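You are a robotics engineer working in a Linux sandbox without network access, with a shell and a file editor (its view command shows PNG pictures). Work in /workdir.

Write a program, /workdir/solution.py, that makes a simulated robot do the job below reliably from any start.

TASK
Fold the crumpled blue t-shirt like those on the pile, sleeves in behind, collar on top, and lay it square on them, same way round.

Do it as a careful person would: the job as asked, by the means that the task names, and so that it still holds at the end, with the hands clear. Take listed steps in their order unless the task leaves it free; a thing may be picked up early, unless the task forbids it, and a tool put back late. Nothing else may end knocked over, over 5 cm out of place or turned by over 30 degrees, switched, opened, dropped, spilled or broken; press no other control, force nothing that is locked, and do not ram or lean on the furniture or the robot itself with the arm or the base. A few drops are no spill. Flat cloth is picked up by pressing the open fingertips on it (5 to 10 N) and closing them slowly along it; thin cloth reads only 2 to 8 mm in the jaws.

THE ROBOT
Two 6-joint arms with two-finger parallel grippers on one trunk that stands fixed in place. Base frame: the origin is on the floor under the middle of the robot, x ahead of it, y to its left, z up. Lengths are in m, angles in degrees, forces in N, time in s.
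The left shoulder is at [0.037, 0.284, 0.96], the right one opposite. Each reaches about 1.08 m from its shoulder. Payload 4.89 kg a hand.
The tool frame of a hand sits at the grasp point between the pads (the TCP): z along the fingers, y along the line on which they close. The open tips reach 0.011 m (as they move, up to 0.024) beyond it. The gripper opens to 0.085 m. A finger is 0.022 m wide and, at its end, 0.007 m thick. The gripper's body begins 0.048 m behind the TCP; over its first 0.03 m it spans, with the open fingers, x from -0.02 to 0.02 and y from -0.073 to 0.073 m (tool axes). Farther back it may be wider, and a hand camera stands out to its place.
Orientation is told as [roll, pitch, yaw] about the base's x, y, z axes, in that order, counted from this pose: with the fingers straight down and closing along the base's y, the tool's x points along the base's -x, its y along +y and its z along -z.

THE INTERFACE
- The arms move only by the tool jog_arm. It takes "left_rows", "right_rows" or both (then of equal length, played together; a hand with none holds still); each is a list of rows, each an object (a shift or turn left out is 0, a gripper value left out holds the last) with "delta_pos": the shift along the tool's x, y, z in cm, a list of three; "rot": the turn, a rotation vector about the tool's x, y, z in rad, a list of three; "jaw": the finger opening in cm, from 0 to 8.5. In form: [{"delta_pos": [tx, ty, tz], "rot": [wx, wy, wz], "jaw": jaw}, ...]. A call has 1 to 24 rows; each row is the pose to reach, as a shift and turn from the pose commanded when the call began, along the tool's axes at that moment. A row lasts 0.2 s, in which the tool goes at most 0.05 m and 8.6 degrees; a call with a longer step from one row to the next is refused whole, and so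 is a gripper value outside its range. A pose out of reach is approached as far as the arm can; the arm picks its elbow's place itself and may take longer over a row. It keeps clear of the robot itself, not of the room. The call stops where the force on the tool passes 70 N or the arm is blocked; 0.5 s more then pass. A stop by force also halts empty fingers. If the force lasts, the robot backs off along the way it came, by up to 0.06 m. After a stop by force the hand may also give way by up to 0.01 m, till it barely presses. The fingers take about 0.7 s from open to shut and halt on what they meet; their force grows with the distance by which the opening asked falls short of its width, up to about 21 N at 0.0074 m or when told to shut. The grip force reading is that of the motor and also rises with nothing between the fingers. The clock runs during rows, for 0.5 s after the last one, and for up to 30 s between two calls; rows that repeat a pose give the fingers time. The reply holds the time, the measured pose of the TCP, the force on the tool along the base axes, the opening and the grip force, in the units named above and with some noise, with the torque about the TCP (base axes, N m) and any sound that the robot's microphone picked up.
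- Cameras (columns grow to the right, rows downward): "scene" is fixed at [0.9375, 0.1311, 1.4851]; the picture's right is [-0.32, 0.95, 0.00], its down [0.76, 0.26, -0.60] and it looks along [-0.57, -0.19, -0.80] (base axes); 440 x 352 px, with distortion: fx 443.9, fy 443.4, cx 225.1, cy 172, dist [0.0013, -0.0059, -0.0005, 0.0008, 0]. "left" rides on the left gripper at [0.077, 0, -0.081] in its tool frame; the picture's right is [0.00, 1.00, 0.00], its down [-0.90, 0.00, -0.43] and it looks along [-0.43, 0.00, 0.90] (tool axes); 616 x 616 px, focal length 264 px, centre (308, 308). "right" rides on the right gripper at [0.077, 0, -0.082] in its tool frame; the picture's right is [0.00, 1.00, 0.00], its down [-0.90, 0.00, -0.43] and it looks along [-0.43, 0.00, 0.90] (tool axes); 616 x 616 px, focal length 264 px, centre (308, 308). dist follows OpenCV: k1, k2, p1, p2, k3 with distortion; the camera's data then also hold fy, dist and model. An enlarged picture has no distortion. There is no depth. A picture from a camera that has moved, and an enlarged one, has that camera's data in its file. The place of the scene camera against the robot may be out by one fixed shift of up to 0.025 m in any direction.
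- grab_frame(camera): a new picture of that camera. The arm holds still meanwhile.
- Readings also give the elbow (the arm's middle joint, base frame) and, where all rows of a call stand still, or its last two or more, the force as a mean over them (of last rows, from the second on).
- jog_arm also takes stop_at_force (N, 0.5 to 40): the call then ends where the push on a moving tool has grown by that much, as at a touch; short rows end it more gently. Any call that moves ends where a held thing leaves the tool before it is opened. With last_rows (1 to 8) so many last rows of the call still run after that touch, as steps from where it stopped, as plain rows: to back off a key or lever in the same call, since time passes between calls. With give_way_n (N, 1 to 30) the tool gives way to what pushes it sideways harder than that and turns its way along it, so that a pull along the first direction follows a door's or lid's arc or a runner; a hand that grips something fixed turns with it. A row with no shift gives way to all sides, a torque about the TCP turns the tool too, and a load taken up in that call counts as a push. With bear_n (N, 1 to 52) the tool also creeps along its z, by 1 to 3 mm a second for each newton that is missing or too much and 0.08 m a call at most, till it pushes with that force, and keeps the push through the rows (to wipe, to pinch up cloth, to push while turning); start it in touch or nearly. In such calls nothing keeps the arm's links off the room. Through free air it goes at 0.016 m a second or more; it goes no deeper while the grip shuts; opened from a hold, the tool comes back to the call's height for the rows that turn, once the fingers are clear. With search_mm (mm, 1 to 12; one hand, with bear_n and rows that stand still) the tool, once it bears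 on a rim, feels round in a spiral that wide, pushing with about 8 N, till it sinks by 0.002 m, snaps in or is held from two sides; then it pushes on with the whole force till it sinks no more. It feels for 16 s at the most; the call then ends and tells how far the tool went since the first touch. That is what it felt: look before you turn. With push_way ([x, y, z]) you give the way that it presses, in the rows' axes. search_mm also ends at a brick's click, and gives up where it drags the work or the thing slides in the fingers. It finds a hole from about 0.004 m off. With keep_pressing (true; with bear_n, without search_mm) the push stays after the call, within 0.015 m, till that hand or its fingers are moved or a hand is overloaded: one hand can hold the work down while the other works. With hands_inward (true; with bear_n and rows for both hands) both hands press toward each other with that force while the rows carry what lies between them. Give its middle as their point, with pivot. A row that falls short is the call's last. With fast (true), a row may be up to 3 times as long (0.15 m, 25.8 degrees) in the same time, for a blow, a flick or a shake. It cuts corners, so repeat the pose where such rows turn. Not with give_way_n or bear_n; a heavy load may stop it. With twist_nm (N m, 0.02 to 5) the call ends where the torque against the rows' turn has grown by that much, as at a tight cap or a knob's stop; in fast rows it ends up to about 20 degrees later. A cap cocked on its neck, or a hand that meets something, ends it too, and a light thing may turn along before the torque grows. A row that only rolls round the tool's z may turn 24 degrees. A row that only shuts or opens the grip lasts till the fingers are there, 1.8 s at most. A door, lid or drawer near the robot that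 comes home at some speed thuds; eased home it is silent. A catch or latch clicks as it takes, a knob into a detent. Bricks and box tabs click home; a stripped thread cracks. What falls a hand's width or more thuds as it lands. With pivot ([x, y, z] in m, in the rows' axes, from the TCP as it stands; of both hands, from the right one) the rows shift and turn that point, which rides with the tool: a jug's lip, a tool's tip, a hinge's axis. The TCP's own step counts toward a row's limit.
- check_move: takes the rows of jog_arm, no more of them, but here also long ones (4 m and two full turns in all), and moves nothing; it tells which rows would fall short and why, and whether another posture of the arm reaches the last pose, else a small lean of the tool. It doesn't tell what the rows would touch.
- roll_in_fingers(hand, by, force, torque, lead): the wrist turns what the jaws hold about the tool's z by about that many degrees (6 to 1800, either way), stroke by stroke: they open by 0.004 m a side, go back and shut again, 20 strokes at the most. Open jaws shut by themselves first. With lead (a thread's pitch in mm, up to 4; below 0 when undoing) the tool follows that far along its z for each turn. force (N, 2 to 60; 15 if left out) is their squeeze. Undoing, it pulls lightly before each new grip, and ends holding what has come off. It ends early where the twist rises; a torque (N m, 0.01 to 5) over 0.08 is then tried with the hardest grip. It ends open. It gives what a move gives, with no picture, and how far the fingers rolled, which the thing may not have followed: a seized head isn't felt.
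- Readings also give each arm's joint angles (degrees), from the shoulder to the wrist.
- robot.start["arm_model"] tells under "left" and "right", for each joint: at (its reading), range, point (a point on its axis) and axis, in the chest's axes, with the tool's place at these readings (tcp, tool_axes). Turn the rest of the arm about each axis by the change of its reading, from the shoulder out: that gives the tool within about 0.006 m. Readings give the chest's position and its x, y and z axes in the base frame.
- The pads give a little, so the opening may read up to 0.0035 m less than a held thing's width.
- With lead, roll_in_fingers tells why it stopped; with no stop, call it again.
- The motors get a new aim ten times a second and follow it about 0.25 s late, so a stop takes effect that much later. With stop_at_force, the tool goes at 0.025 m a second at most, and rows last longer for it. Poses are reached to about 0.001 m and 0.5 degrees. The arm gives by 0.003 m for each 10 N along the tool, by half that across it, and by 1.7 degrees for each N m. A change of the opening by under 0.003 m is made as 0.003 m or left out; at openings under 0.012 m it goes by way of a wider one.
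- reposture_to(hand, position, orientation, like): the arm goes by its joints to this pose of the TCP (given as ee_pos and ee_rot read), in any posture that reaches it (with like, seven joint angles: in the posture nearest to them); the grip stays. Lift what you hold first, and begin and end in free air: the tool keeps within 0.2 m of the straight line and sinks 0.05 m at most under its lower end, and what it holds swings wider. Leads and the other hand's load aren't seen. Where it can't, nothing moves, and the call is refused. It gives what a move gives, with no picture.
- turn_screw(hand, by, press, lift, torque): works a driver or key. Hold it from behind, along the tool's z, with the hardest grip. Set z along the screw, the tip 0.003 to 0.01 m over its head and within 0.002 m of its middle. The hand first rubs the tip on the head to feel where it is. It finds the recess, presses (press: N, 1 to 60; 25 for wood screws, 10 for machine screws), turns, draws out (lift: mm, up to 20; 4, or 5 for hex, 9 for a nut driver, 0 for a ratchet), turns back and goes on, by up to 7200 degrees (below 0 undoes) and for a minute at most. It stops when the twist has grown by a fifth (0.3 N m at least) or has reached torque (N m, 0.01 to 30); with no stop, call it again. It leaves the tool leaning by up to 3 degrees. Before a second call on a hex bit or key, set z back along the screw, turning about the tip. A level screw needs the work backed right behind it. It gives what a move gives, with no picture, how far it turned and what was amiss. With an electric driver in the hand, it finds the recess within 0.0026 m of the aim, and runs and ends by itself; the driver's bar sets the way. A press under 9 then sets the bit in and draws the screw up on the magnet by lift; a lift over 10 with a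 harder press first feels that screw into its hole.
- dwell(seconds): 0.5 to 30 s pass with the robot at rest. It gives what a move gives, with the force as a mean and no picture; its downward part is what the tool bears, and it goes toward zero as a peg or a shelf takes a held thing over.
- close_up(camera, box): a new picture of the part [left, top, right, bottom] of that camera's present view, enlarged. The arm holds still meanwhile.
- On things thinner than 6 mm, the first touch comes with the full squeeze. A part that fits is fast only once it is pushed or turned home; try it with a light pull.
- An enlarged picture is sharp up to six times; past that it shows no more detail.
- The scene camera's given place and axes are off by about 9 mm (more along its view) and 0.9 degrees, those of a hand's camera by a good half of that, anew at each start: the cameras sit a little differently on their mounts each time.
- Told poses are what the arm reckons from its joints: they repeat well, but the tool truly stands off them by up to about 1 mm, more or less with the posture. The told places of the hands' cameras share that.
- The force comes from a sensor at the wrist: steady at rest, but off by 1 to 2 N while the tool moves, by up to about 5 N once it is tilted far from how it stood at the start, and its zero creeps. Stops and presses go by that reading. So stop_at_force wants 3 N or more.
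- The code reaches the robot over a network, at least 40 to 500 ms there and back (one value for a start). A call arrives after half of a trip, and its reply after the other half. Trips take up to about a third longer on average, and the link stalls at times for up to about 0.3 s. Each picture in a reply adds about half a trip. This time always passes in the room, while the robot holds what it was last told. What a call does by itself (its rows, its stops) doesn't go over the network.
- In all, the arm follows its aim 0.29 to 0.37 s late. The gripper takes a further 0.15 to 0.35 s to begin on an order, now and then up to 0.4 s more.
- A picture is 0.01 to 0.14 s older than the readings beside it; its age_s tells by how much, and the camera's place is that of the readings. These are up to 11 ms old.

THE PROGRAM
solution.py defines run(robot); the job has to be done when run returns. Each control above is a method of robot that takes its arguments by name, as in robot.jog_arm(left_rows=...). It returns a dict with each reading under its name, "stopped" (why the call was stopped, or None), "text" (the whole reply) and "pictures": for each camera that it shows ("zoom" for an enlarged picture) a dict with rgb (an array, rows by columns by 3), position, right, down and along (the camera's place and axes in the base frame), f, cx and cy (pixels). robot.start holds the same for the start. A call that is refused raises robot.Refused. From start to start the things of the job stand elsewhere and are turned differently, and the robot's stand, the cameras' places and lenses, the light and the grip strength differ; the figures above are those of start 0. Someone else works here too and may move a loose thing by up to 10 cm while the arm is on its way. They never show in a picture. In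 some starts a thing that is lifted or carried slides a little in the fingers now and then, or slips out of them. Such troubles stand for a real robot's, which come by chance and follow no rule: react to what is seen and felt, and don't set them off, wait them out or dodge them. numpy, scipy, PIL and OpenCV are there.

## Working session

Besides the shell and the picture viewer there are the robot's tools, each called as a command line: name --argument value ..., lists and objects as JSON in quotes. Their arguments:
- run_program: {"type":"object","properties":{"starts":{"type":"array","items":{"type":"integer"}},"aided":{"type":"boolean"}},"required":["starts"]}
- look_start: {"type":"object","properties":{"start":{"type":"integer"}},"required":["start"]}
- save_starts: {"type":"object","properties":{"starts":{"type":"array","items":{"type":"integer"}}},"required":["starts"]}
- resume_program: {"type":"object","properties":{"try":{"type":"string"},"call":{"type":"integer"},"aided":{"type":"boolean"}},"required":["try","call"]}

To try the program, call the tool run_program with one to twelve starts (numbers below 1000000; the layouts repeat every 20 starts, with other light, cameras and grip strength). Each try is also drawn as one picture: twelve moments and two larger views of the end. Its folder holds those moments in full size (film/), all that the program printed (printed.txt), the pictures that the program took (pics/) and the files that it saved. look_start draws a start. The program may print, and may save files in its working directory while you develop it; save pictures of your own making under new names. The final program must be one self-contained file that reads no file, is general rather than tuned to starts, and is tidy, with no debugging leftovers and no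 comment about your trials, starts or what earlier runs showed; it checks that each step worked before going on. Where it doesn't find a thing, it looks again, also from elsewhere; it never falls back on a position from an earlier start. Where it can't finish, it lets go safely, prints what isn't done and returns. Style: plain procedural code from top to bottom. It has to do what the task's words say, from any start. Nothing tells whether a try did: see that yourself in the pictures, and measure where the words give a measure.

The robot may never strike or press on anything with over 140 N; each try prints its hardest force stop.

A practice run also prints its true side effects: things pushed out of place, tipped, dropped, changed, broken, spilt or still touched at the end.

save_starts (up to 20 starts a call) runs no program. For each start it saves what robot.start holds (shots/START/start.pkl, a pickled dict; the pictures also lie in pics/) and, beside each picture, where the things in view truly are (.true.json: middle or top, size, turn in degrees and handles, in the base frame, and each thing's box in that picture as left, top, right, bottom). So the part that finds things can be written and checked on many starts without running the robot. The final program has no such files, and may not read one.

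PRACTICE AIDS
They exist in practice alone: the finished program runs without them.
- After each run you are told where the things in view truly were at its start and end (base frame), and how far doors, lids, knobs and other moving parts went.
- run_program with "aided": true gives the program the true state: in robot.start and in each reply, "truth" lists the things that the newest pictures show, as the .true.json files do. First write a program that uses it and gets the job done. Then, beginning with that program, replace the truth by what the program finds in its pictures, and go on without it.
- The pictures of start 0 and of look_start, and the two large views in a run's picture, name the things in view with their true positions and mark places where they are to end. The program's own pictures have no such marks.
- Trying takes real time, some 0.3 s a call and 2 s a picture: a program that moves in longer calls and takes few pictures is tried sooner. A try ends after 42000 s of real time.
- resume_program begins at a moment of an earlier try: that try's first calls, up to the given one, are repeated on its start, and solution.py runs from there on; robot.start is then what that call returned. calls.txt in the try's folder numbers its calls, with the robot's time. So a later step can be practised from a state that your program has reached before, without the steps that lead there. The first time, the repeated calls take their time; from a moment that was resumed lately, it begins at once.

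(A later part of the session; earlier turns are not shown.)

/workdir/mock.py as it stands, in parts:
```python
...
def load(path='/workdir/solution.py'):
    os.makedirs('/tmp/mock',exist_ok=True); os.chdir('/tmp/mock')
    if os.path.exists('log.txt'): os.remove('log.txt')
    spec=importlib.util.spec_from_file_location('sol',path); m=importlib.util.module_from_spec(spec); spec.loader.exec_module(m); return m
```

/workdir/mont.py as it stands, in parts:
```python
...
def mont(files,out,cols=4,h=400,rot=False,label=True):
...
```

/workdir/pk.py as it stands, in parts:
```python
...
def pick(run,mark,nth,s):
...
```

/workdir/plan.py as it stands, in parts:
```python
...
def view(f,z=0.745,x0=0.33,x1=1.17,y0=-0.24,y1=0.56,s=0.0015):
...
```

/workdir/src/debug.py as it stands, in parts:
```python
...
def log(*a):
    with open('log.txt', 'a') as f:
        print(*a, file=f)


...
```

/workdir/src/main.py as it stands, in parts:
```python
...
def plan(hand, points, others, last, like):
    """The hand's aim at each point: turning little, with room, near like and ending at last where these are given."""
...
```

```bash
cd /workdir && sed -n 315,636p src/main.py
```

```text
# ---------------------------------------------------------------- seeing

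def polyline(corners):
    corners = np.array(corners, float)
    run_up = np.concatenate([[0], np.cumsum(np.linalg.norm(np.diff(corners, axis=0), axis=1))])
    return resample(np.arange(0, run_up[-1], 0.005), run_up, corners)


def mirrored(half):
    return half + [(u, -v) for u, v in reversed(half)]


# Outlines of such a shirt in the frame of its chest print, whose origin is the middle of the line of text.
NECKLINE = [(0.243, 0.135), (0.262, 0.086), (0.278, 0.074), (0.263, 0.055), (0.256, 0.02)]
SHOULDER = polyline([(0.12, 0.33), (0.213, 0.205)] + NECKLINE + [(u, -v) for u, v in NECKLINE[:0:-1]])
YOKE = polyline([(0.02, 0.3), (0.13, 0.35)] + mirrored([(0.213, 0.205)] + NECKLINE))
FOLDED = polyline(mirrored([(-0.085, 0), (-0.085, 0.134), (0.228, 0.139)] + [(u - 0.011, v) for u, v in NECKLINE]))
MIDDLE, PILE_HALF = 0.089, np.array([0.174, 0.136])             # a folded shirt's middle, and half its length and width
TEXT_WIDTH = 0.187

# Pictures are turned into maps of the table on this grid.
CORNER, CELL, CELLS = np.array([0.30, -0.30]), 0.002, (470, 600)
GRID = np.stack(np.meshgrid(*[CORNER[k] + CELL * np.arange(CELLS[k]) for k in (0, 1)], indexing='ij'), -1)
CLEAR_ROWS = 342                                                # rows of a hand's picture that the open fingers leave free


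def look(hand):
    mark('picture')
    return state['robot'].grab_frame(camera=hand)['pictures'][hand]


def view_from(xy, height, lean=0):
    """A picture from the left hand's camera, held over xy at that height, or as high as the arm reaches."""
    point = np.array([xy[0], xy[1] - 0.077, height])
    while point[2] > 1.1 and posture('left', point, aimed(-90, lean)[None])[1][0] < 0.005:
        point[2] -= 0.02
    rise = place('left') + np.clip(min(point[2], 1.25) - place('left')[2], 0, 0.1) * UP
    move({'left': [rise, point]}, speed=0.45, ends={'left': (-90, lean)}, jaw=8.5)
    return look('left')


def project(picture, points):
    offset = np.asarray(points, float) - picture['position']
    depth = np.maximum(offset @ picture['along'], 1e-3)
    return np.stack([picture['cx'] + picture['f'] * (offset @ picture['right']) / depth,
                     picture['cy'] + picture['f'] * (offset @ picture['down']) / depth], -1)


def pile_corners(margin=0.0):
    return spot(state['pile'], *(np.array([[-1, -1], [-1, 1], [1, 1], [1, -1]]) * (PILE_HALF + margin)).T)


def note_pile(frame):
    state['pile'] = frame
    state['pile_box'] = at(pile_corners().min(0), TOP), at(pile_corners().max(0), PILE_TOP)


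def survey(picture, height, without_pile=False):
    """Maps of the level at that height: where there is blue cloth, and where its white print is."""
    free = np.zeros(picture['rgb'].shape[:2], 'u1')
    free[:CLEAR_ROWS] = 1
    if without_pile:
        prism = [at(p, z) for p in pile_corners(0.02) for z in (TOP, PILE_TOP)]
        cv2.fillConvexPoly(free, cv2.convexHull(project(picture, prism).round().astype('i4')), 0)
    pixel = project(picture, np.dstack([GRID, np.full(CELLS, height)])).astype('f4')
    free = cv2.remap(free, pixel[..., 0], pixel[..., 1], cv2.INTER_NEAREST) > 0
    free &= (GRID[..., 1] > TABLE[0][1]) & (GRID[..., 0] < 1.2)
    sharp = cv2.remap(picture['rgb'].astype('f4'), pixel[..., 0], pixel[..., 1], cv2.INTER_LINEAR)
    light = np.log(cv2.GaussianBlur(sharp, (0, 0), 1.0) + 4)
    blue = (light[..., 2] - light[..., 1] > 0.06) & (light[..., 2] - light[..., 0] > 0.22) & free
    blue = cv2.morphologyEx(blue.astype('u1'), cv2.MORPH_OPEN, np.ones((2, 2), 'u1')) > 0
    if blue.sum() < 300:
        return np.zeros((2, *CELLS), bool)
    white = (sharp[..., 0] > 1.75 * np.median(sharp[blue, 0]) + 10) & (light[..., 2] - light[..., 1] > -0.1)
    white &= ndimage.binary_fill_holes(ndimage.binary_closing(blue, iterations=8)) & free
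    return ndimage.binary_fill_holes(blue | ndimage.binary_dilation(white)), white


def pieces(mask):
    """The connected parts of a map, the largest first."""
    _, labels, stats, _ = cv2.connectedComponentsWithStats(mask.astype('u1'))
    return [labels == 1 + k for k in np.argsort(-stats[1:, 4]) if stats[1 + k, 4] > 300]


def covered(mask, points):
    cell = np.clip(((points - CORNER) / CELL).round().astype(int), 0, np.array(CELLS) - 1)
    return mask[cell[..., 0], cell[..., 1]]


def edge_along(mask, start, direction, reach):
    """How far the mask goes on from start in that direction, up to reach."""
    steps = np.arange(0, reach, 0.001)
    inside = covered(mask, start + steps[:, None] * direction)
    return reach if inside.all() else steps[np.argmin(inside)]


def tip_toward(points, direction):
    """Where to pinch the point of the cloth that lies farthest that way, and which way it points."""
    tip = points[np.argmax(points @ direction)]
    near = np.linalg.norm(points - tip, axis=1)
    return points[near < 0.03].mean(0), heading(tip - points[near < 0.05].mean(0))


def read_print(white):
    """The frame of a chest print (a line of text under an emblem) and how much of its width and height shows."""
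    points = GRID[white]
    if len(points) < 120:
        return None
    angles = np.arange(-90, 90, 0.5)
    rows = points @ way(angles)
    counts = np.stack([np.histogram(r - r.mean(), np.arange(-0.3, 0.3, 0.002))[0] for r in rows.T]).astype(float)
    bands = ndimage.uniform_filter1d(counts, 9, axis=1)
    near = np.abs(wrap(angles - angles[bands.max(1).argmax()], 180)) < 8
    best = np.argmax((ndimage.gaussian_filter1d(counts, 1, axis=1) ** 2).sum(1) * near)
    angle, level = angles[best], rows[:, best].mean() - 0.299 + 0.002 * bands[best].argmax()
    text = np.abs(rows[:, best] - level) < 0.016
    if text.all() or not text.any():
        return None
    if np.median(rows[~text, best]) < level:
        angle = wrap(angle + 180)
    uv = local((np.zeros(2), angle), points)
    low, high = np.percentile(uv[text, 1], [0.5, 99.5])
    middle, top = uv[text, 0].mean(), np.percentile(uv[~text, 0], 99)
    across = (low + high) / 2 if high - low > TEXT_WIDTH - 0.008 else high - TEXT_WIDTH / 2
    return {'frame': (spot((np.zeros(2), angle), middle, across), angle), 'width': high - low, 'height': top - middle}


def prints(white):
    """The chest prints on a map, the largest first."""
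    if not white.any():
        return []
    found = [read_print(white & near) for near in pieces(ndimage.distance_transform_edt(~white) < 17)]
    return [label for label in found if label]


def fit_outline(mask, shape, frame, reach, turn):
    """Lay the points shape (u, v) on the outline of mask, near frame: the best frame and its mean miss."""
    gaps = np.minimum(np.abs(ndimage.distance_transform_edt(mask) - ndimage.distance_transform_edt(~mask)) * CELL, 0.02)
    for step in (0.005, 0.001):
        offsets = np.stack(np.meshgrid(*[np.arange(-reach, reach + 1e-6, step)] * 2), -1).reshape(-1, 2)
        fits = [(covered(gaps, spot((frame[0], angle), *shape.T) + offsets[:, None]).mean(1), angle)
                for angle in frame[1] + np.linspace(-turn, turn, 13)]
        misses, angle = min(fits, key=lambda fit: fit[0].min())
        frame, reach, turn = (frame[0] + offsets[misses.argmin()], angle), 0.006, turn / 5
    return frame, misses.min()


def find_pile():
    """Measure the middle and the heading of the bare pile by its print and outline, from straight above it."""
    guess, worst = (state['pile'][0], 0.012) if 'pile' in state else (np.array([0.72, 0.55]), 0.009)
    for offset, height in (((0, 0), 1.22), ((0, 0), 1.4), ((0.1, 0.2), 1.35), ((0, -0.2), 1.35)):
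        over = guess + offset
        for _ in range(2):
            cloth, white = survey(view_from(over, height), PILE_TOP)
            fits = [fit_outline(cloth, FOLDED, label['frame'], 0.015, 4) for label in prints(white)]
            mark('pile', [(np.round(spot(f, MIDDLE, 0), 3), round(f[1], 1), round(miss, 4)) for f, miss in fits])
            frames = [(spot(frame, MIDDLE, 0), frame[1]) for frame, miss in fits if miss < worst]
            if not frames:
                break
            frame = min(frames, key=lambda f: np.linalg.norm(f[0] - guess))
            if np.abs(frame[0] - over).max() < 0.08:
                return note_pile(frame)
            over, height = frame[0], 1.22
    raise Failed('the pile is not to be found')


def find_stack():
    """Measure the middle and the heading of the pile with the folded shirt on it."""
    for height in (1.25, 1.4):
        stack = pieces(survey(view_from(state['pile'][0], height), PILE_TOP + 0.005)[0])
        if stack:
            middle, _, angle = cv2.minAreaRect(GRID[stack[0]].astype('f4'))
            mark('stack', np.round(middle, 3), round(wrap(angle, 90), 1), np.round(sorted(_), 3))
            return note_pile((np.array(middle), state['pile'][1] + wrap(angle - state['pile'][1], 90)))
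    raise Failed('the pile is not to be found')


def find_cloth():
    """The maps of the shirt and of its print, seen from above the free part of the table."""
    for over, height, lean in (((0.68, 0.24), 1.28, 11), ((0.62, 0.4), 1.38, 0), ((0.62, 0.75), 1.34, 0)):
        cloth, white = survey(view_from(over, height, lean), TOP + 0.006, without_pile=True)
        if pieces(cloth):
            return pieces(cloth)[0], white & pieces(cloth)[0]
    raise Failed('the shirt is not to be found')


def find_front(level):
    """A picture of the shirt on the pile and the frame of its print, which has to lie flat and in line with the pile."""
    for height in (0.48, 0.6):
        picture = view_from(spot(state['pile'], -0.02, -0.02), PILE_TOP + height)
        labels = [label for label in prints(survey(picture, level)[1]) if label['width'] > 0.08]
        if labels:
            break
    else:
        raise Failed('the front of the shirt does not show')
    frame = labels[0]['frame']
    mark('front', np.round(local(state['pile'], frame[0]), 3), round(frame[1] - state['pile'][1], 1), round(labels[0]['width'], 3), round(labels[0]['height'], 3))
    mark('shape', shape())
    if labels[0]['width'] < 0.15 or labels[0]['height'] < 0.1 or abs(wrap(frame[1] - state['pile'][1])) > 15:
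        raise Failed('the front of the shirt lies rumpled or askew')
    return picture, frame


# ---------------------------------------------------------------- handling cloth

TIP = 0.0235                                                    # how far the shut fingertips reach beyond the TCP


def ground(xy, margin=0.0):
    """The height of the table or the pile at xy."""
    return PILE_TOP if (np.abs(local(state['pile'], xy)) < PILE_HALF + margin).all() else TOP


def gather(hands, opening, press):
    """Press the open fingertips on the cloth, close them slowly along it, and see to a firm grip."""
    jaws = [*np.linspace(opening, 0.6, 5).tolist(), 0.6]
    jog({hand: [{'delta_pos': (-100 * press * axes(hand)[2]).tolist(), 'jaw': jaw} for jaw in jaws] for hand in hands})
    grip(hands, 0)
    for _ in range(3):
        mark('grip', *[(hand, width(hand), state['reading'][hand + '_gripper_force'], state['reading'][hand + '_force'][2]) for hand in hands])
        weak = [hand for hand in hands if state['reading'][hand + '_gripper_force'] < 17]
        if not weak:
            break
        jog({hand: [{'jaw': min(8.5, 100 * width(hand) + 0.42)}] for hand in weak})
        grip(weak, 0)


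def pinch(spots, opening=3.5, press=0.002, depth=0.0, enough=0.0016):
    """Pinch up the cloth at the spots (hand -> xy, heading that the jaws close across, yaw wished).

    The cloth may lie depth high. A hand whose catch is not thick enough tries again, wider and harder.
    """
    aims = working_aims({hand: (at(xy, ground(xy) + 0.025), along, yaw) for hand, (xy, along, yaw) in spots.items()})
    frames = {hand: aimed(*aim) for hand, aim in aims.items()}
    touch = {hand: at(spots[hand][0], TOP) - TIP * f[:, 2] + 0.011 * abs(f[2, 0]) * UP for hand, f in frames.items()}
    above = {hand: ground(xy, 0.08) - TOP + depth + 0.012 for hand, (xy, _, _) in spots.items()}
    paths = {hand: [p + (above[hand] + 0.06) * UP, p + above[hand] * UP] for hand, p in touch.items()}
    if 'right' in spots and place('right')[0] < 0.35:
        for hand, p in touch.items():
            paths[hand].insert(0, (0.42, max(p[1], 0.1), 0.98) if hand == 'right' else (place(hand) + p) / 2 + 0.05 * UP)
    move(paths, speed=0.4, ends=aims, like=aims, jaw=opening)
    hands = list(spots)
    for least in (enough, 0.0016, 0.0005):
        for hand in hands:
            heights = np.arange(place(hand)[2] - touch[hand][2] - 0.004, -0.0101, -0.004)
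            play({hand: [(touch[hand] + height * UP, frames[hand]) for height in heights]}, stop_at_force=4)
            mark('pinch', hand, np.round(spots[hand][0], 3), aims[hand], 'z %.4f' % (place(hand)[2] - touch[hand][2]))
        gather(hands, opening, press)
        shift({hand: 0.014 * UP for hand in hands}, speed=0.07)
        mark('held', *[(hand, width(hand), state['reading'][hand + '_gripper_force']) for hand in hands])
        state['holding'] |= {hand for hand in hands if least < width(hand) < 0.025}
        hands = [hand for hand in hands if hand not in state['holding']]
        if not hands:
            return
        opening, press = opening + 0.6, press + 0.0005
        grip(hands, opening)
    raise Failed('the fingers caught no cloth')


def release(hands, opening):
    state['holding'] -= set(hands)
    grip(hands, opening)
    shift({hand: 0.06 * UP - 0.015 * axes(hand)[:, 2] for hand in hands}, speed=0.24)


def span_now():
    return np.linalg.norm(place('left') - place('right'))


def stretch(limit):
    """Draw the right hand away from the left until the cloth is taut; the distance between the hands then."""
    move({'right': [place('left') + (place('right') - place('left')) * limit / span_now()]}, speed=0.1, stop_at_force=3)
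    mark('span', round(span_now(), 3), kind('left'), kind('right'))
    return span_now()


def set_down(tips, aims):
    """Places of the hands with these aims that bring the shut fingertips to tips."""
    return {hand: tips[hand] - TIP * aimed(*aims[hand])[:, 2] for hand in tips}


# ---------------------------------------------------------------- sliding the pile

WORKPLACE = np.array([0.612, 0.33]), 2.0                        # where both hands reach all of the pile


def push_pile(axis, distance, turn, stoop):
    """Push the pile at its foot with the open left fingers, along its length (axis 0) or width (1), turning it on the way."""
    origin, angle = state['pile']
    course = angle + 90 * axis + 180 * (distance < 0)
    aside = np.clip(-0.029 * np.radians(turn) / abs(distance), -0.07, 0.07)
    shares = np.linspace(0, 1, 1 + int(np.ceil(max(abs(distance) / 0.015, abs(turn) / 3))))
    frames = [(origin + share * abs(distance) * way(course + turn / 2), course + share * turn) for share in shares]
    path = np.array([at(spot(frame, -PILE_HALF[axis] - 0.017, aside), TOP + 0.019) for frame in frames])
    back = at(-0.03 * way(course), 0)
    flips, stoops = (g.ravel() for g in np.meshgrid([0, 180], np.arange(-30, 31, 10)))
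    leans = np.where(flips, -stoops, stoops)
    rooms = np.min([room('left', p, aimed(frame[1] + flips, leans), body('right')) for p, frame in
                    ((path[0] + back, frames[0]), (path[0] + 0.06 * UP, frames[0]), (path[-1], frames[-1]))], 0)
    best = np.argmax(1000 * np.minimum(rooms, 0.012) - (stoops - stoop) ** 2 / 400 - abs(wrap(course + flips + 60)) / 200)
    aim = course + flips[best], leans[best]
    mark('push', axis, round(distance, 3), round(turn, 1), np.round(aim), round(rooms[best], 3))
    if rooms[best] < 0:
        raise Failed('the pile lies out of reach')
    move({'left': [path[0] + back + z * UP for z in (0.14, 0.07)]}, speed=0.45, ends={'left': aim}, like={'left': aim}, jaw=8.5)
    poses = [(path[0] + share * back + z * UP, aimed(*aim)) for share, z in ((1, 0.035), (1, 0.012), (1, 0), (0.5, 0))]
    poses += [(p, aimed(frame[1] + flips[best], leans[best])) for p, frame in zip(path, frames)]
    poses += [(path[-1] + share * back + z * UP, poses[-1][1]) for share, z in ((0, 0), (0.5, 0), (1, 0), (1, 0.03), (1, 0.07))]
    note_pile((frames[-1][0], angle + turn))
    play({'left': poses})


def slide_pile(goal, find, order, stoop, near_enough):
    """Push the pile to the goal frame, along its axes in that order, looking after each push."""
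    for _ in range(7):
        error, turn = local(state['pile'], goal[0]), wrap(goal[1] - state['pile'][1])
        off = [axis for axis in order if abs(error[axis]) > near_enough]
        if not off:
            return
        distance = error[off[0]]
        turn = np.clip(turn * abs(distance) / np.abs(error).sum(), -120 * abs(distance), 120 * abs(distance))
        holding = set(state['holding'])
```

```bash
cd /workdir && cat src/debug.py src/vary018.py src/vary_none.py; ls runs | tail -30; cat t1.py
```

```text
import time
T0 = time.time()


def log(*a):
    with open('log.txt', 'a') as f:
        print(*a, file=f)


def truth():
    for t in state['reading'].get('truth', []) or []:
        if 'own_corners' in t:
            return t


def shape():
    t = truth()
    if t:
        return np.round(1000 * local(state['pile'], np.array(t['corners'])[:, :2])).astype(int).tolist(), t.get('top_z')


class Cut(BaseException):
    pass


def trace(name, r):
    state['n'] = state.get('n', 0) + 1
    t = truth()
    log(f"#{state['n']} t={r['time_s']} w={time.time()-T0:.0f}", *[f"{h[0]}:{r[h+'_ee_pos']} a({aim_of(h)[0]:.0f},{aim_of(h)[1]:.0f}) F{r[h+'_force']} w{1000*r[h+'_gripper_width']:.1f} g{r[h+'_gripper_force']}" for h in HANDS],
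        '\n     T %s n%s open %s' % (t['own_corners'], t['neck'], t['lies_open']) if t else '')
    for k in r:
        if not k.startswith(('stopped', 'stops')) and k not in ('text', 'time_s', 'truth', 'pictures', 'arm_model') and not k.startswith(('left_', 'right_', 'chest', 'left joints', 'right joints')):
            log('  !!', k, r[k])
    if r['stopped'] and 'as much as was asked' not in r['stopped']:
        log('  !! stopped:', r['stopped'])
    if r['time_s'] > CUT:
        raise Cut()


def mark(*a):
    log('==', ' '.join(map(str, a)).replace('np.float64', '').replace('array', ''))


def kind(hand):
    t = truth()
    if t:
        d = np.linalg.norm(np.array(t['own_corners']) - place(hand), axis=1)
        return f'{hand[0]}{d.argmin()}:{d.min():.3f}'


def _init(self, *a):
    Exception.__init__(self, *a)
    mark('FAILED', *a)


Failed.__init__ = _init
_run, CUT = run, 9999


def run(robot):
    try:
        vary(robot)
        _run(robot)
    except Cut:
        print('cut')
    except Exception as e:
        import traceback
        log(traceback.format_exc())
        print('ERR', repr(e)[:100])


def vary(robot):
    global CUT, park_right, jog
    import inspect
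    ys = np.array([[0.5176, 0.2149], [0.5357, 0.1649], [0.6098, 0.2517], [0.5356, 0.1642], [0.6554, 0.1413], [0.6622, 0.184], [0.581, 0.2302], [0.5441, 0.1337],
                   [0.5377, 0.1586], [0.6091, 0.2066], [0.5995, 0.1718], [0.5273, 0.1892]])
    k = int(np.linalg.norm(ys - robot.start['left_ee_pos'][:2], axis=1).argmin())
    CUT = 460
    if k < 7:
        return
    mark('variant', k)
    if k < 10:
        old = park_right

        def park_right():
            old()
            state['tail'] = [200, 10, 270][k - 7]
        return
    where, nth, hand = [('lay_diagonal', 3, 'left'), ('lay_front', 2, 'right')][k - 10]
    plain, count = jog, [0]

    def jog(rows, **options):
        out = plain(rows, **options)
        if where in [f.function for f in inspect.stack()] and count[0] < nth:
            count[0] += 1
            if count[0] == nth:
                plain({hand: [{'jaw': 3}]})
                state['holding'].discard(hand)
                raise Failed('forced slip')
        return out


def vary(robot):
    pass
016_start18
016_start19
016_start20
016_start21
016_start22
016_start23
017_start0
017_start1
017_start10
017_start11
017_start2
017_start3
017_start4
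017_start5
017_start6
017_start7
017_start8
017_start9
019_start24
019_start25
019_start26
019_start27
019_start28
019_start29
019_start30
019_start31
019_start32
019_start33
019_start34
019_start35
import mock, numpy as np, sys, inspect
W=(230,230,240)
def dry(case,home,verbose,slip=None):
    m=mock.load()
    def poly(fr,pts): return m.spot(fr,*np.array(pts,float).T)
    def label(fr,z): return [(poly(fr,[(-.01,-.093),(-.01,.093),(.01,.093),(.01,-.093)]),z,W),(poly(fr,[(.025,-.012),(.025,.012),(.123,.025),(.123,-.025)]),z,W)]
    top=[(0,.24),(-.01,.285),(.13,.35),(.215,.205)]+m.NECKLINE
    def scene(s):
        stack=inspect.stack(); names=[f.function for f in stack]
        p=m.state.get('pile',home); pf=(m.spot(p,-0.089,0),p[1]); base=[(m.spot(pf,*m.FOLDED.T),0.779,mock.BLUE)]; out=base+label(pf,0.779)
        def tri(tip,d):
            tip=np.array(tip); d=m.way(d); e=np.array([-d[1],d[0]]); return [([tip,tip+0.2*d+0.1*e,tip+0.2*d-0.1*e],0.745,mock.BLUE)]
        if 'find_stack' in names or 'find_pile' in names: return out
        if 'take_diagonal' in names: s.hung=True; return tri((0.52,0.06),25)+out
        if 'take_shoulders' in names or 'spread' in names and getattr(s,'hung',0):
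            s.hung=False
            return [(poly((np.array([0.68,-0.03]),48.),[(-.2,0.05),(-.2,.24)]+m.mirrored(top)[:-3]+[(0.1,-0.27)]),0.745,mock.BLUE)]+out
        if 'find_front' in names:
            if 'take_cross' in names:
                s.k=0
                fr=(m.spot(p,-0.04,0.02*(case%3-1)),p[1]+3); sh=m.mirrored([(-.15,0),(-.15,.22)]+top)
            else:
                s.k=getattr(s,'k',0)+1
                fr=(m.spot(p,-0.09,[0,(-0.045,-0.075)[case//6%2],0.012,0][s.k]),p[1]+1); sh=m.mirrored([(-.085,0),(-.085,.22)]+top)
                if 'check_packet' in names: sh=m.FOLDED
            return base+[(poly(fr,sh),0.745,mock.BLUE)]+label(fr,0.785)
        return (tri((0.53,0.03),0) if 'tail' in m.state else tri((0.69,0.06),270))+out
    r=mock.Mock(case,scene,verbose=verbose); r.slip=slip
    m.run(r); print('case',case,slip,'think %.0f t %.0f'%(r.think,r.t)); 
    L=open('log.txt').read()
    print(''.join(l for l in open('log.txt') if not l.startswith('#') and 'picture' not in l and (verbose or 'Traceback' in L or 'tight' in l or 'FAILED' in l)),end='')
if __name__=='__main__':
    piles=[(np.array([0.7,0.515]),-3.),(np.array([0.69,0.6]),14.),(np.array([0.69,0.55]),3.)]
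    for k,c in enumerate(sys.argv[2:]):
        c,*slip=c.split(':'); c=int(c)
        dry(c,piles[c%3],k<int(sys.argv[1]),slip or None)
```

```bash
cd /workdir && cat t28.py pk.py rounds.py sm.sh; for r in 017 019; do for d in runs/${r}_start*; do echo -n "$d "; grep -m2 '== shoulder' $d/log.txt | tail -1; done; done
```

```text
import re,sys,numpy as np
for a in sys.argv[1:]:
    run,s=a.split(':'); n=0; print(a)
    rows=[]
    for l in open(f'runs/{run}_start{s}/log.txt'):
        if l.startswith('== shoulder'):
            n+=1
            if n==2: print('   ',l.strip()); break
        if n<1: continue
        m=re.match(r'#(\d+) t=([\d.]+).* l:(\[[^\]]*\]) a(\(.*?\)) F(\[.*?\]) w([\d.]+) .* r:(\[[^\]]*\]) a\S+ F(\[.*?\]) w([\d.]+)',l)
        if m: cur=m
        t=re.match(r'\s+T (\[\[.*\]\]) n(\[.*\]) open',l)
        if t:
            T=np.array(eval(t[1])); N=np.array(eval(t[2])); L=np.array(eval(cur[3]))
            if abs(L[2]-1.56)<0.01 or L[0]>0.9 and (not rows or np.linalg.norm(L-rows[-1][0])>0.02 or abs(float(cur[6])-rows[-1][1])>9 or np.linalg.norm(np.array(eval(cur[7]))-rows[-1][2])>0.15):
                print('   #%s'%cur[1],L.round(2),cur[4],'F',cur[5],cur[8],'w',cur[6],cur[9],'d',np.linalg.norm(np.vstack([T,N])-L,axis=1).round(2),'s3',T[3])
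                rows.append((L,float(cur[6]),np.array(eval(cur[7]))))
        if l.startswith('== pinch left'): print('   ',l.strip())
"""python3 pk.py run mark nth starts... : the picture taken last before the nth such mark"""
import sys,glob
def pick(run,mark,nth,s):
    d=f'runs/{run}_start{s}'
    pics=[p for p in sorted(glob.glob(d+'/pics/*.png')) if '/000_' not in p and 'zoom' not in p]
    k=0;hits=[]
    for l in open(d+'/log.txt'):
        if l.startswith('== picture'): k+=1
        elif l.startswith('== '+mark): hits.append(k-1)
    try: return pics[hits[nth]]
    except IndexError: return ''
if __name__=='__main__':
    print(' '.join(pick(sys.argv[1],sys.argv[2],int(sys.argv[3]),s) for s in sys.argv[4:]))
import sys,glob,re,numpy as np,cv2,plan,mont
run=sys.argv[1]; ims=[]
for s in sys.argv[3:]:
    d=f'runs/{run}_start{s}'
    pics=[p for p in sorted(glob.glob(d+'/pics/*.png')) if '/000_' not in p]
    k=-1; span=''
    for l in open(d+'/log.txt'):
        if l.startswith('== picture'): k+=1
        m=re.match(r'\s+T (\[\[.*\]\]) n(\[.*\]) open',l)
        if m: T=np.array(eval(m.group(1)))
        if l.startswith('== span'): span=l[8:].strip()
        if l.startswith('== shoulder'):
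            im=plan.view(pics[k],0.746,0.38,1.08,-0.2,0.5,s=0.0016)
            for i,p in enumerate(T): cv2.putText(im,str(i),(int((0.5-p[1])/0.0016)-5,int((1.08-p[0])/0.0016)+5),0,0.8,(0,255,255),2)
            cv2.putText(im,span,(10,45),0,0.6,(255,255,255),2); ims.append(im)
mont.mont(ims,'v/a.jpg',int(sys.argv[2]),330)
# sh sm.sh run pattern starts...
r=$1; p=$2; shift; shift
for s in "$@"; do printf "s$s: "; grep -E "^== ($p)|!!|^[a-z]*\.?Failed" runs/${r}_start$s/log.txt | sed -E "s/== //; s/[()',]//g; s/left/L/g; s/right/R/g; s/ +/ /g; s/\.0 / /g; s/ 0\.00([0-9])([0-9])/ \1.\2/g; s/(width|height|skew): //g" | cut -c1-150 | tr '\n' ';' | cut -c1-1500; echo; done
runs/017_start0 == shoulder [0.653 0.003] 51.2 0.0031 0
runs/017_start1 == shoulder [0.704 0.007] 49.4 0.0033 0
runs/017_start10 == shoulder [ 0.637 -0.023] 50.5 0.0127 1238
runs/017_start11 == shoulder [0.705 0.022] 54.1 0.0026 0
runs/017_start2 == shoulder [ 0.667 -0.029] 46.3 0.003 0
runs/017_start3 == shoulder [0.627 0.004] 48.1 0.0049 0
runs/017_start4 == shoulder [ 0.659 -0.011] 49.4 0.0027 0
runs/017_start5 == shoulder [ 0.683 -0.019] 52.9 0.0034 0
runs/017_start6 == shoulder [ 0.678 -0.011] 49.7 0.003 0
runs/017_start7 == shoulder [0.649 0.014] 53.9 0.0035 0
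runs/017_start8 == shoulder [ 0.604 -0.112] 33.2 0.0135 0
runs/017_start9 == shoulder [ 0.573 -0.068] 40.2 0.0091 736
runs/019_start24 == shoulder [ 0.652 -0.008] 46.6 0.0053 0
runs/019_start25 == shoulder [ 0.727 -0.028] 53.4 0.005 0
runs/019_start26 == shoulder [ 0.648 -0.001] 50.6 0.0033 0
runs/019_start27 == shoulder [ 0.653 -0.02 ] 46.5 0.0053 0
runs/019_start28 == shoulder [ 0.665 -0.011] 48.2 0.0031 0
runs/019_start29 == shoulder [0.645 0.016] 49.0 0.0021 0
runs/019_start30 == shoulder [ 0.67  -0.005] 53.0 0.0033 1
runs/019_start31 == shoulder [ 0.645 -0.085] 63.6 0.016 1
runs/019_start32 == shoulder [ 0.648 -0.1  ] 33.2 0.0087 0
runs/019_start33 == shoulder [ 0.629 -0.017] 53.7 0.0127 1689
runs/019_start34 == shoulder [ 0.598 -0.122] 57.9 0.0144 0
runs/019_start35 == shoulder [0.636 0.007] 50.5 0.0062 0
```

```bash
cd /workdir && F="$(python3 pk.py 017 shoulder 1 0 1 2 3 4 5 6 7 11) $(python3 pk.py 019 shoulder 1 24 25 26 27 28 29 30 35)"; python3 pv2.py v/a.jpg 6 330 0.746 0.40 1.06 -0.2 0.46 $F; cat pv2.py
```

```text
"""python3 pv2.py out cols height z x0 x1 y0 y1 files..."""
import sys, plan, mont
a=sys.argv
mont.mont([plan.view(f,float(a[4]),*map(float,a[5:9]),s=0.0012) for f in a[9:]],a[1],int(a[2]),int(a[3]))
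```

View /workdir/v/a.jpg

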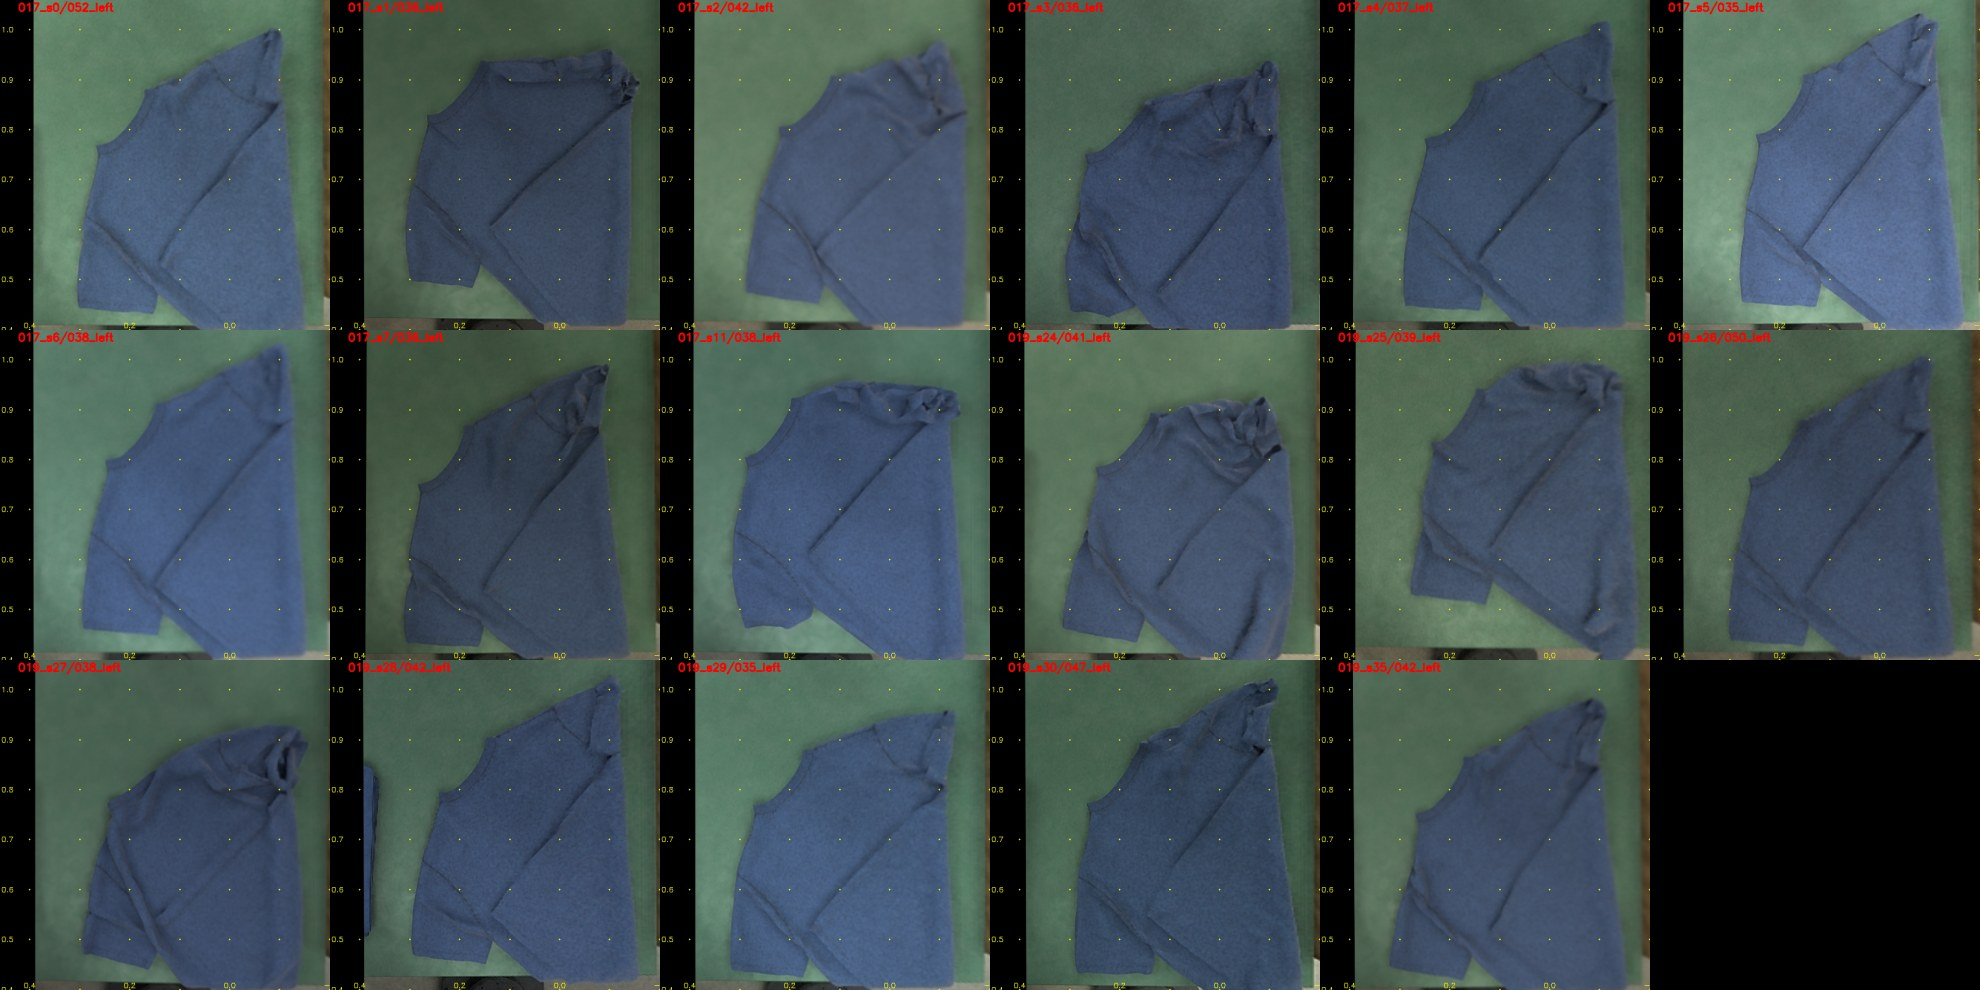

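```bash
cd /workdir && F=""; for rs in "017 3" "019 24" "019 25" "019 27" "019 28"; do set -- $rs; for n in 0 1 2 3; do F="$F $(python3 pk.py $1 front $n $2)"; done; done; python3 pv2.py v/a.jpg 4 400 0.785 0.36 0.90 -0.02 0.70 $F; sh sm.sh 019 'span|front|far' 24 25 26 27 28 29 30; sh sm.sh 017 'span|front|far' 0 1 2 3 4 5 6 7 11
```

```text
s24: span 0.744 l3:0.029 r1:0.038;far [ 0.906 -0.002] [-0.01 -0. ];span 0.45 l3:0.141 r2:0.157;front [-0.017 -0.005] -4.5 0.178 0.118;span 0.443 l3:0.267 r1:0.274;front [-0.069 -0.013] 2 0.181 0.121;front [-0.084 0.029] 2 0.181 0.125;front [-0.084 -0.017] -0.5 0.17 0.129;

s25: span 0.673 l3:0.038 r1:0.026;far [0.974 0.003] [-0.008 -0.001];span 0.445 l3:0.120 r2:0.152;front [-0.009 -0.03 ] -1.4 0.18 0.115;span 0.447 l3:0.269 r2:0.267;front [-0.073 -0.022] -0.9 0.178 0.124;front [-0.082 0.028] -0.9 0.174 0.125; !! stopped: stopped in row 3 L hand: the held thing L the tool; the commanded pose is now the measured one;front [-0.085 -0.008] -1.9 0.172 0.126; !! stopped: stopped in row 13 L hand: the held thing L the tool; the commanded pose is now the measured one;

s26: span 0.778 l3:0.028 r1:0.025;far [0.921 0.048] [-0.011 -0.012];span 0.41 l3:0.174 r2:0.170;front [-0.001 0.018] -0.6 0.178 0.121;span 0.449 l3:0.245 r2:0.253;front [-0.094 -0.027] 0.4 0.182 0.12;front [-0.09 0.035] 0.4 0.178 0.123;front [-0.088 -0.001] -0.1 0.179 0.124;

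s27: span 0.739 l3:0.034 r1:0.036;far [ 0.909 -0.012] [-0.001 -0.002];span 0.45 l3:0.127 r2:0.170;front [-0.03 0.001] -8.8 0.173 0.118;span 0.427 l3:0.253 r1:0.267;front [-0.068 -0.027] 2.2 0.178 0.121;front [-0.083 0.034] 1.2 0.176 0.123;front [-0.083 0.01 ] -0.8 0.179 0.123; !! stopped: stopped in row 12 L hand: the held thing L the tool; the commanded pose is now the measured one;

s28: span 0.773 l3:0.029 r1:0.028;far [0.944 0.031] [-0.004 -0.003];span 0.417 l3:0.186 r2:0.176;front [-0.05 0.004] -1.9 0.179 0.12;span 0.433 l3:0.255 r2:0.246;front [-0.088 -0.031] 1.6 0.179 0.12;front [-0.09 0.028] -0.4 0.178 0.122;front [-0.089 -0.01 ] -2.4 0.173 0.126;

s29: span 0.778 l3:0.029 r1:0.035;far [0.913 0.051] [-0.017 -0.023];span 0.422 l3:0.169 r2:0.173;front [-0.007 0.026] -2.6 0.184 0.12;span 0.442 l3:0.239 r2:0.253;front [-0.1 -0.024] 0.4 0.184 0.123;front [-0.094 0.041] 0.9 0.18 0.126;front [-0.093 -0.008] 0.4 0.176 0.127;

s30: span 0.779 l3:0.026 r1:0.022;far [0.936 0.049] [-0.01 -0.011];span 0.41 l3:0.185 r2:0.182;front [-0.016 0.044] -4.2 0.178 0.119;span 0.457 l3:0.260 r2:0.267;front [-0.09 -0.017] -1.7 0.18 0.124;front [-0.083 0.04 ] 1.8 0.182 0.125;front [-0.084 -0.011] 0.3 0.177 0.126;

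s0: span 0.767 l3:0.029 r1:0.031;far [0.921 0.049] [-0.007 -0.007];span 0.427 l3:0.195 r2:0.164;front [-0.01 0.006] -1.9 0.174 0.114;span 0.434 l3:0.259 r2:0.252;front [-0.102 -0.027] 1.1 0.181 0.118;front [-0.118 0.036] -3.9 0.174 0.128;front [-0.116 0.006] -5.4 0.182 0.127;

s1: span 0.681 l3:0.030 r1:0.026;far [ 0.932 -0.004] [-0.02 -0.006];span 0.436 l3:0.121 r2:0.169;front [ 0.011 -0.028] -5.3 0.177 0.117;span 0.441 l3:0.262 r2:0.238;front [-0.1 -0.045] -1.8 0.18 0.119;front [-0.104 0.027] -1.3 0.174 0.125;front [-0.098 0.005] -1.8 0.184 0.121;

s2: span 0.766 l3:0.029 r1:0.022;far [ 0.929 -0.015] [-0.005 -0.007];span 0.429 l3:0.164 r2:0.164;front [-0.015 -0.017] -3.6 0.178 0.118;span 0.445 l3:0.250 r2:0.249;front [-0.093 -0.028] 1.4 0.183 0.121;front [-0.096 0.028] 1.4 0.177 0.126;front [-0.094 -0. ] -1.1 0.182 0.128; !! stopped: stopped in row 14 L hand: the held thing L the tool; the commanded pose is now the measured one;

s3: span 0.701 l3:0.034 r1:0.046;far [0.883 0.02 ] [-0.011 -0.012];span 0.427 l3:0.162 r2:0.156;front [0. 0.023] -4.3 0.175 0.12;span 0.425 l3:0.258 r2:0.260;front [-0.09 -0.013] 0.7 0.182 0.122;front [-0.093 0.035] 0.2 0.18 0.123;front [-0.092 -0.006] -2.8 0.181 0.126;

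s4: span 0.773 l3:0.027 r1:0.019;far [0.931 0.03 ] [-0.013 -0.022];span 0.406 l3:0.184 r2:0.178;front [-0.03 0.029] -4.5 0.179 0.122;span 0.45 l3:0.247 r2:0.257;front [-0.086 -0.025] -0.5 0.184 0.123;front [-0.081 0.033] 1 0.185 0.126;front [-0.083 -0.012] -1 0.176 0.128;

s5: span 0.765 l3:0.028 r1:0.017;far [0.951 0.037] [-0.005 -0.005];span 0.416 l3:0.185 r2:0.165;front [-0.022 -0.011] -1.5 0.178 0.121;span 0.442 l3:0.268 r2:0.252;front [-0.084 -0.03 ] 0.5 0.184 0.12;front [-0.086 0.038] 0.5 0.181 0.121;front [-0.082 -0.003] 0.5 0.182 0.124; !! stopped: stopped in row 13 L hand: the held thing L the tool; the commanded pose is now the measured one;

s6: span 0.764 l3:0.029 r1:0.037;far [0.952 0.034] [-0.002 -0.002];span 0.415 l3:0.190 r2:0.168;front [-0.019 -0.001] 1.9 0.183 0.121;span 0.446 l3:0.268 r2:0.236;front [-0.096 -0.033] -0.6 0.184 0.125;front [-0.093 0.04 ] 0.4 0.181 0.124;front [-0.09 -0.003] -2.1 0.184 0.125; !! stopped: stopped in row 12 L hand: the held thing L the tool; the commanded pose is now the measured one;

s7: span 0.779 l3:0.030 r1:0.026;far [0.915 0.073] [-0.017 -0.009];span 0.404 l3:0.180 r2:0.174;front [0.011 0.005] -1.9 0.174 0.118;span 0.439 l3:0.266 r2:0.260;front [-0.082 -0.027] 0.1 0.177 0.12;front [-0.082 0.029] 1.6 0.175 0.123;front [-0.079 -0.006] -0.9 0.173 0.121;

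s11: span 0.66 l3:0.051 r1:0.020;far [0.95 0.054] [-0.016 -0. ];span 0.438 l3:0.147 r2:0.173;front [-0.02 -0.027] -3.5 0.178 0.116;span 0.454 l3:0.260 r2:0.241;front [-0.099 -0.03 ] -0.5 0.184 0.122;front [-0.102 0.036] -1 0.184 0.124;front [-0.1 -0.011] -5 0.175 0.128; !! stopped: stopped in row 13 L hand: the held thing L the tool; the commanded pose is now the measured one;
```

View /workdir/v/a.jpg

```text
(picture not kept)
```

```bash
cd /workdir && sh sm.sh 019 'shoulder' 31 32 33 34 35; sh sm.sh 017 'shoulder' 8 9 10; cat plan.py | head -40; cat > t29.py <<'E'
import sys,glob,json,numpy as np,cv2,mock,plan,mont,pk,re
m=mock.load()
ims=[]
for a in sys.argv[1:]:
    run,s=a.split(':')
    f=pk.pick(run,'shoulder',0,s)
    L=[l for l in open(f'runs/{run}_start{s}/log.txt') if l.startswith('== pinch left')][0]
    xy=np.array(re.search(r'\[(.*?)\]',L)[1].split(),float)
    im=plan.view(f,0.746,0.56,0.80,-0.1,0.14,s=0.0006)
    cv2.circle(im,(int((0.14-xy[1])/0.0006),int((0.80-xy[0])/0.0006)),6,(0,0,255),2)
    cv2.putText(im,L.strip()[-28:],(10,45),0,0.6,(255,255,255),2)
    ims.append(im)
mont.mont(ims,'v/a.jpg',6,330)
E
python3 t29.py 017:0 017:1 017:2 017:3 017:4 017:5 017:6 017:7 017:11 019:24 019:25 019:26 019:27 019:28 019:29 019:30 019:34 019:35
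```

```text
s31: shoulder [ 0.594 -0.122] 32.4 0.0157 46;shoulder [ 0.645 -0.085] 63.6 0.016 1;shoulder [0.68 0.022] 54.1 2.6 0; !! stopped: stopped in row 13 L hand: the held thing L the tool; the commanded pose is now the measured one;

s32: shoulder [ 0.591 -0.113] 32.4 0.0176 162;shoulder [ 0.648 -0.1 ] 33.2 8.7 0;shoulder [ 0.641 -0.005] 55.1 3.2 711;shoulder [0.667 0.015] 53.1 2.8 0;

s33: shoulder [ 0.597 -0.117] 32.4 0.0173 173;shoulder [ 0.629 -0.017] 53.7 0.0127 1689;shoulder [ 0.708 -0.122] 38.7 0.02 17;shoulder [ 0.589 -0.053] 34.6 0.0109 0;shoulder [ 0.686 -0.122] 37.7 0.02 16;shoulder [ 0.609 -0.072] 46.7 0.0137 599;shoulder [ 0.644 -0.035] 47 2.4 422;

s34: shoulder [ 0.594 -0.122] 32.4 0.0157 186;shoulder [ 0.598 -0.122] 57.9 0.0144 0;shoulder [ 0.714 -0.018] 45.8 2.4 1507;shoulder [ 0.676 -0.003] 53.7 4.2 0;

s35: shoulder [ 0.582 -0.121] 36.1 0.016 146;shoulder [0.636 0.007] 50.5 6.2 0;shoulder [ 0.774 -0.092] 33.3 0.0159 387;shoulder [ 0.652 -0.1 ] 32.6 0.01 879;shoulder [ 0.598 -0.11 ] 50.1 9.7 0;shoulder [ 0.652 -0.122] 37.4 0.0194 0;

s8: shoulder [ 0.601 -0.122] 32.8 0.0153 204;shoulder [ 0.604 -0.112] 33.2 0.0135 0;shoulder [ 0.628 -0.1 ] 52.8 0.013 0;shoulder [0.657 0.081] 58.9 0.0113 0;

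s9: shoulder [ 0.598 -0.122] 33.2 0.0153 184;shoulder [ 0.573 -0.068] 40.2 9.1 736;shoulder [ 0.669 -0.097] 33.4 0.0104 109;shoulder [0.62 0.082] 53.5 0.0127 0;shoulder [ 0.623 -0.079] 34 9.8 921;shoulder [0.639 0.079] 57.8 0.0118 0;

s10: shoulder [ 0.589 -0.122] 32.7 0.0157 157;shoulder [ 0.637 -0.023] 50.5 0.0127 1238;shoulder [0.626 0.007] 50.6 0.003 677;shoulder [0.674 0.031] 50.1 2.9 0;

"""python3 plan.py out cols height z files... : plan views (robot's view: +x up, +y left)"""
import sys, util, cv2, numpy as np, mont
def view(f,z=0.745,x0=0.33,x1=1.17,y0=-0.24,y1=0.56,s=0.0015):
    im=util.rect(util.loadpic(f),z,x0,x1,y0,y1,s)[::-1,::-1,::-1].copy()
    for x in np.arange(0.3,1.3,0.1):
        for y in np.arange(-0.2,1.0,0.1):
            cv2.circle(im,(int((y1-y)/s),int((x1-x)/s)),1,(0,255,255),-1)
        cv2.putText(im,'%.1f'%x,(2,int((x1-x)/s)+4),0,0.4,(0,255,255),1)
    for y in np.arange(-0.2,1.0,0.2): cv2.putText(im,'%.1f'%y,(int((y1-y)/s)-10,im.shape[0]-4),0,0.4,(0,255,255),1)
    cv2.putText(im,f.replace('runs/','').replace('pics/','').replace('start','s')[:-4],(30,18),0,0.6,(0,0,255),2)
    return im
if __name__=='__main__':
    mont.mont([view(f,float(sys.argv[4])) for f in sys.argv[5:]],sys.argv[1],int(sys.argv[2]),int(sys.argv[3]))Traceback (most recent call last):
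  File "/workdir/t29.py", line 6, in <module>
    f=pk.pick(run,'shoulder',0,s)
  File "/workdir/pk.py", line 7, in pick
    for l in open(d+'/log.txt'):
             ~~~~^^^^^^^^^^^^^^
FileNotFoundError: [Errno 2] No such file or directory: 'runs/017_start0/log.txt'
```

View /workdir/v/a.jpg

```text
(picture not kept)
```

```bash
cd /workdir && sed -i 's/^m=mock.load()$//' t29.py && sed -i 's/,mock,/,/' t29.py && python3 t29.py 017:0 017:1 017:2 017:3 017:4 017:5 017:6 017:7 017:11 019:24 019:25 019:26 019:27 019:28 019:29 019:30 019:34 019:35
```

```text
(no output)
```

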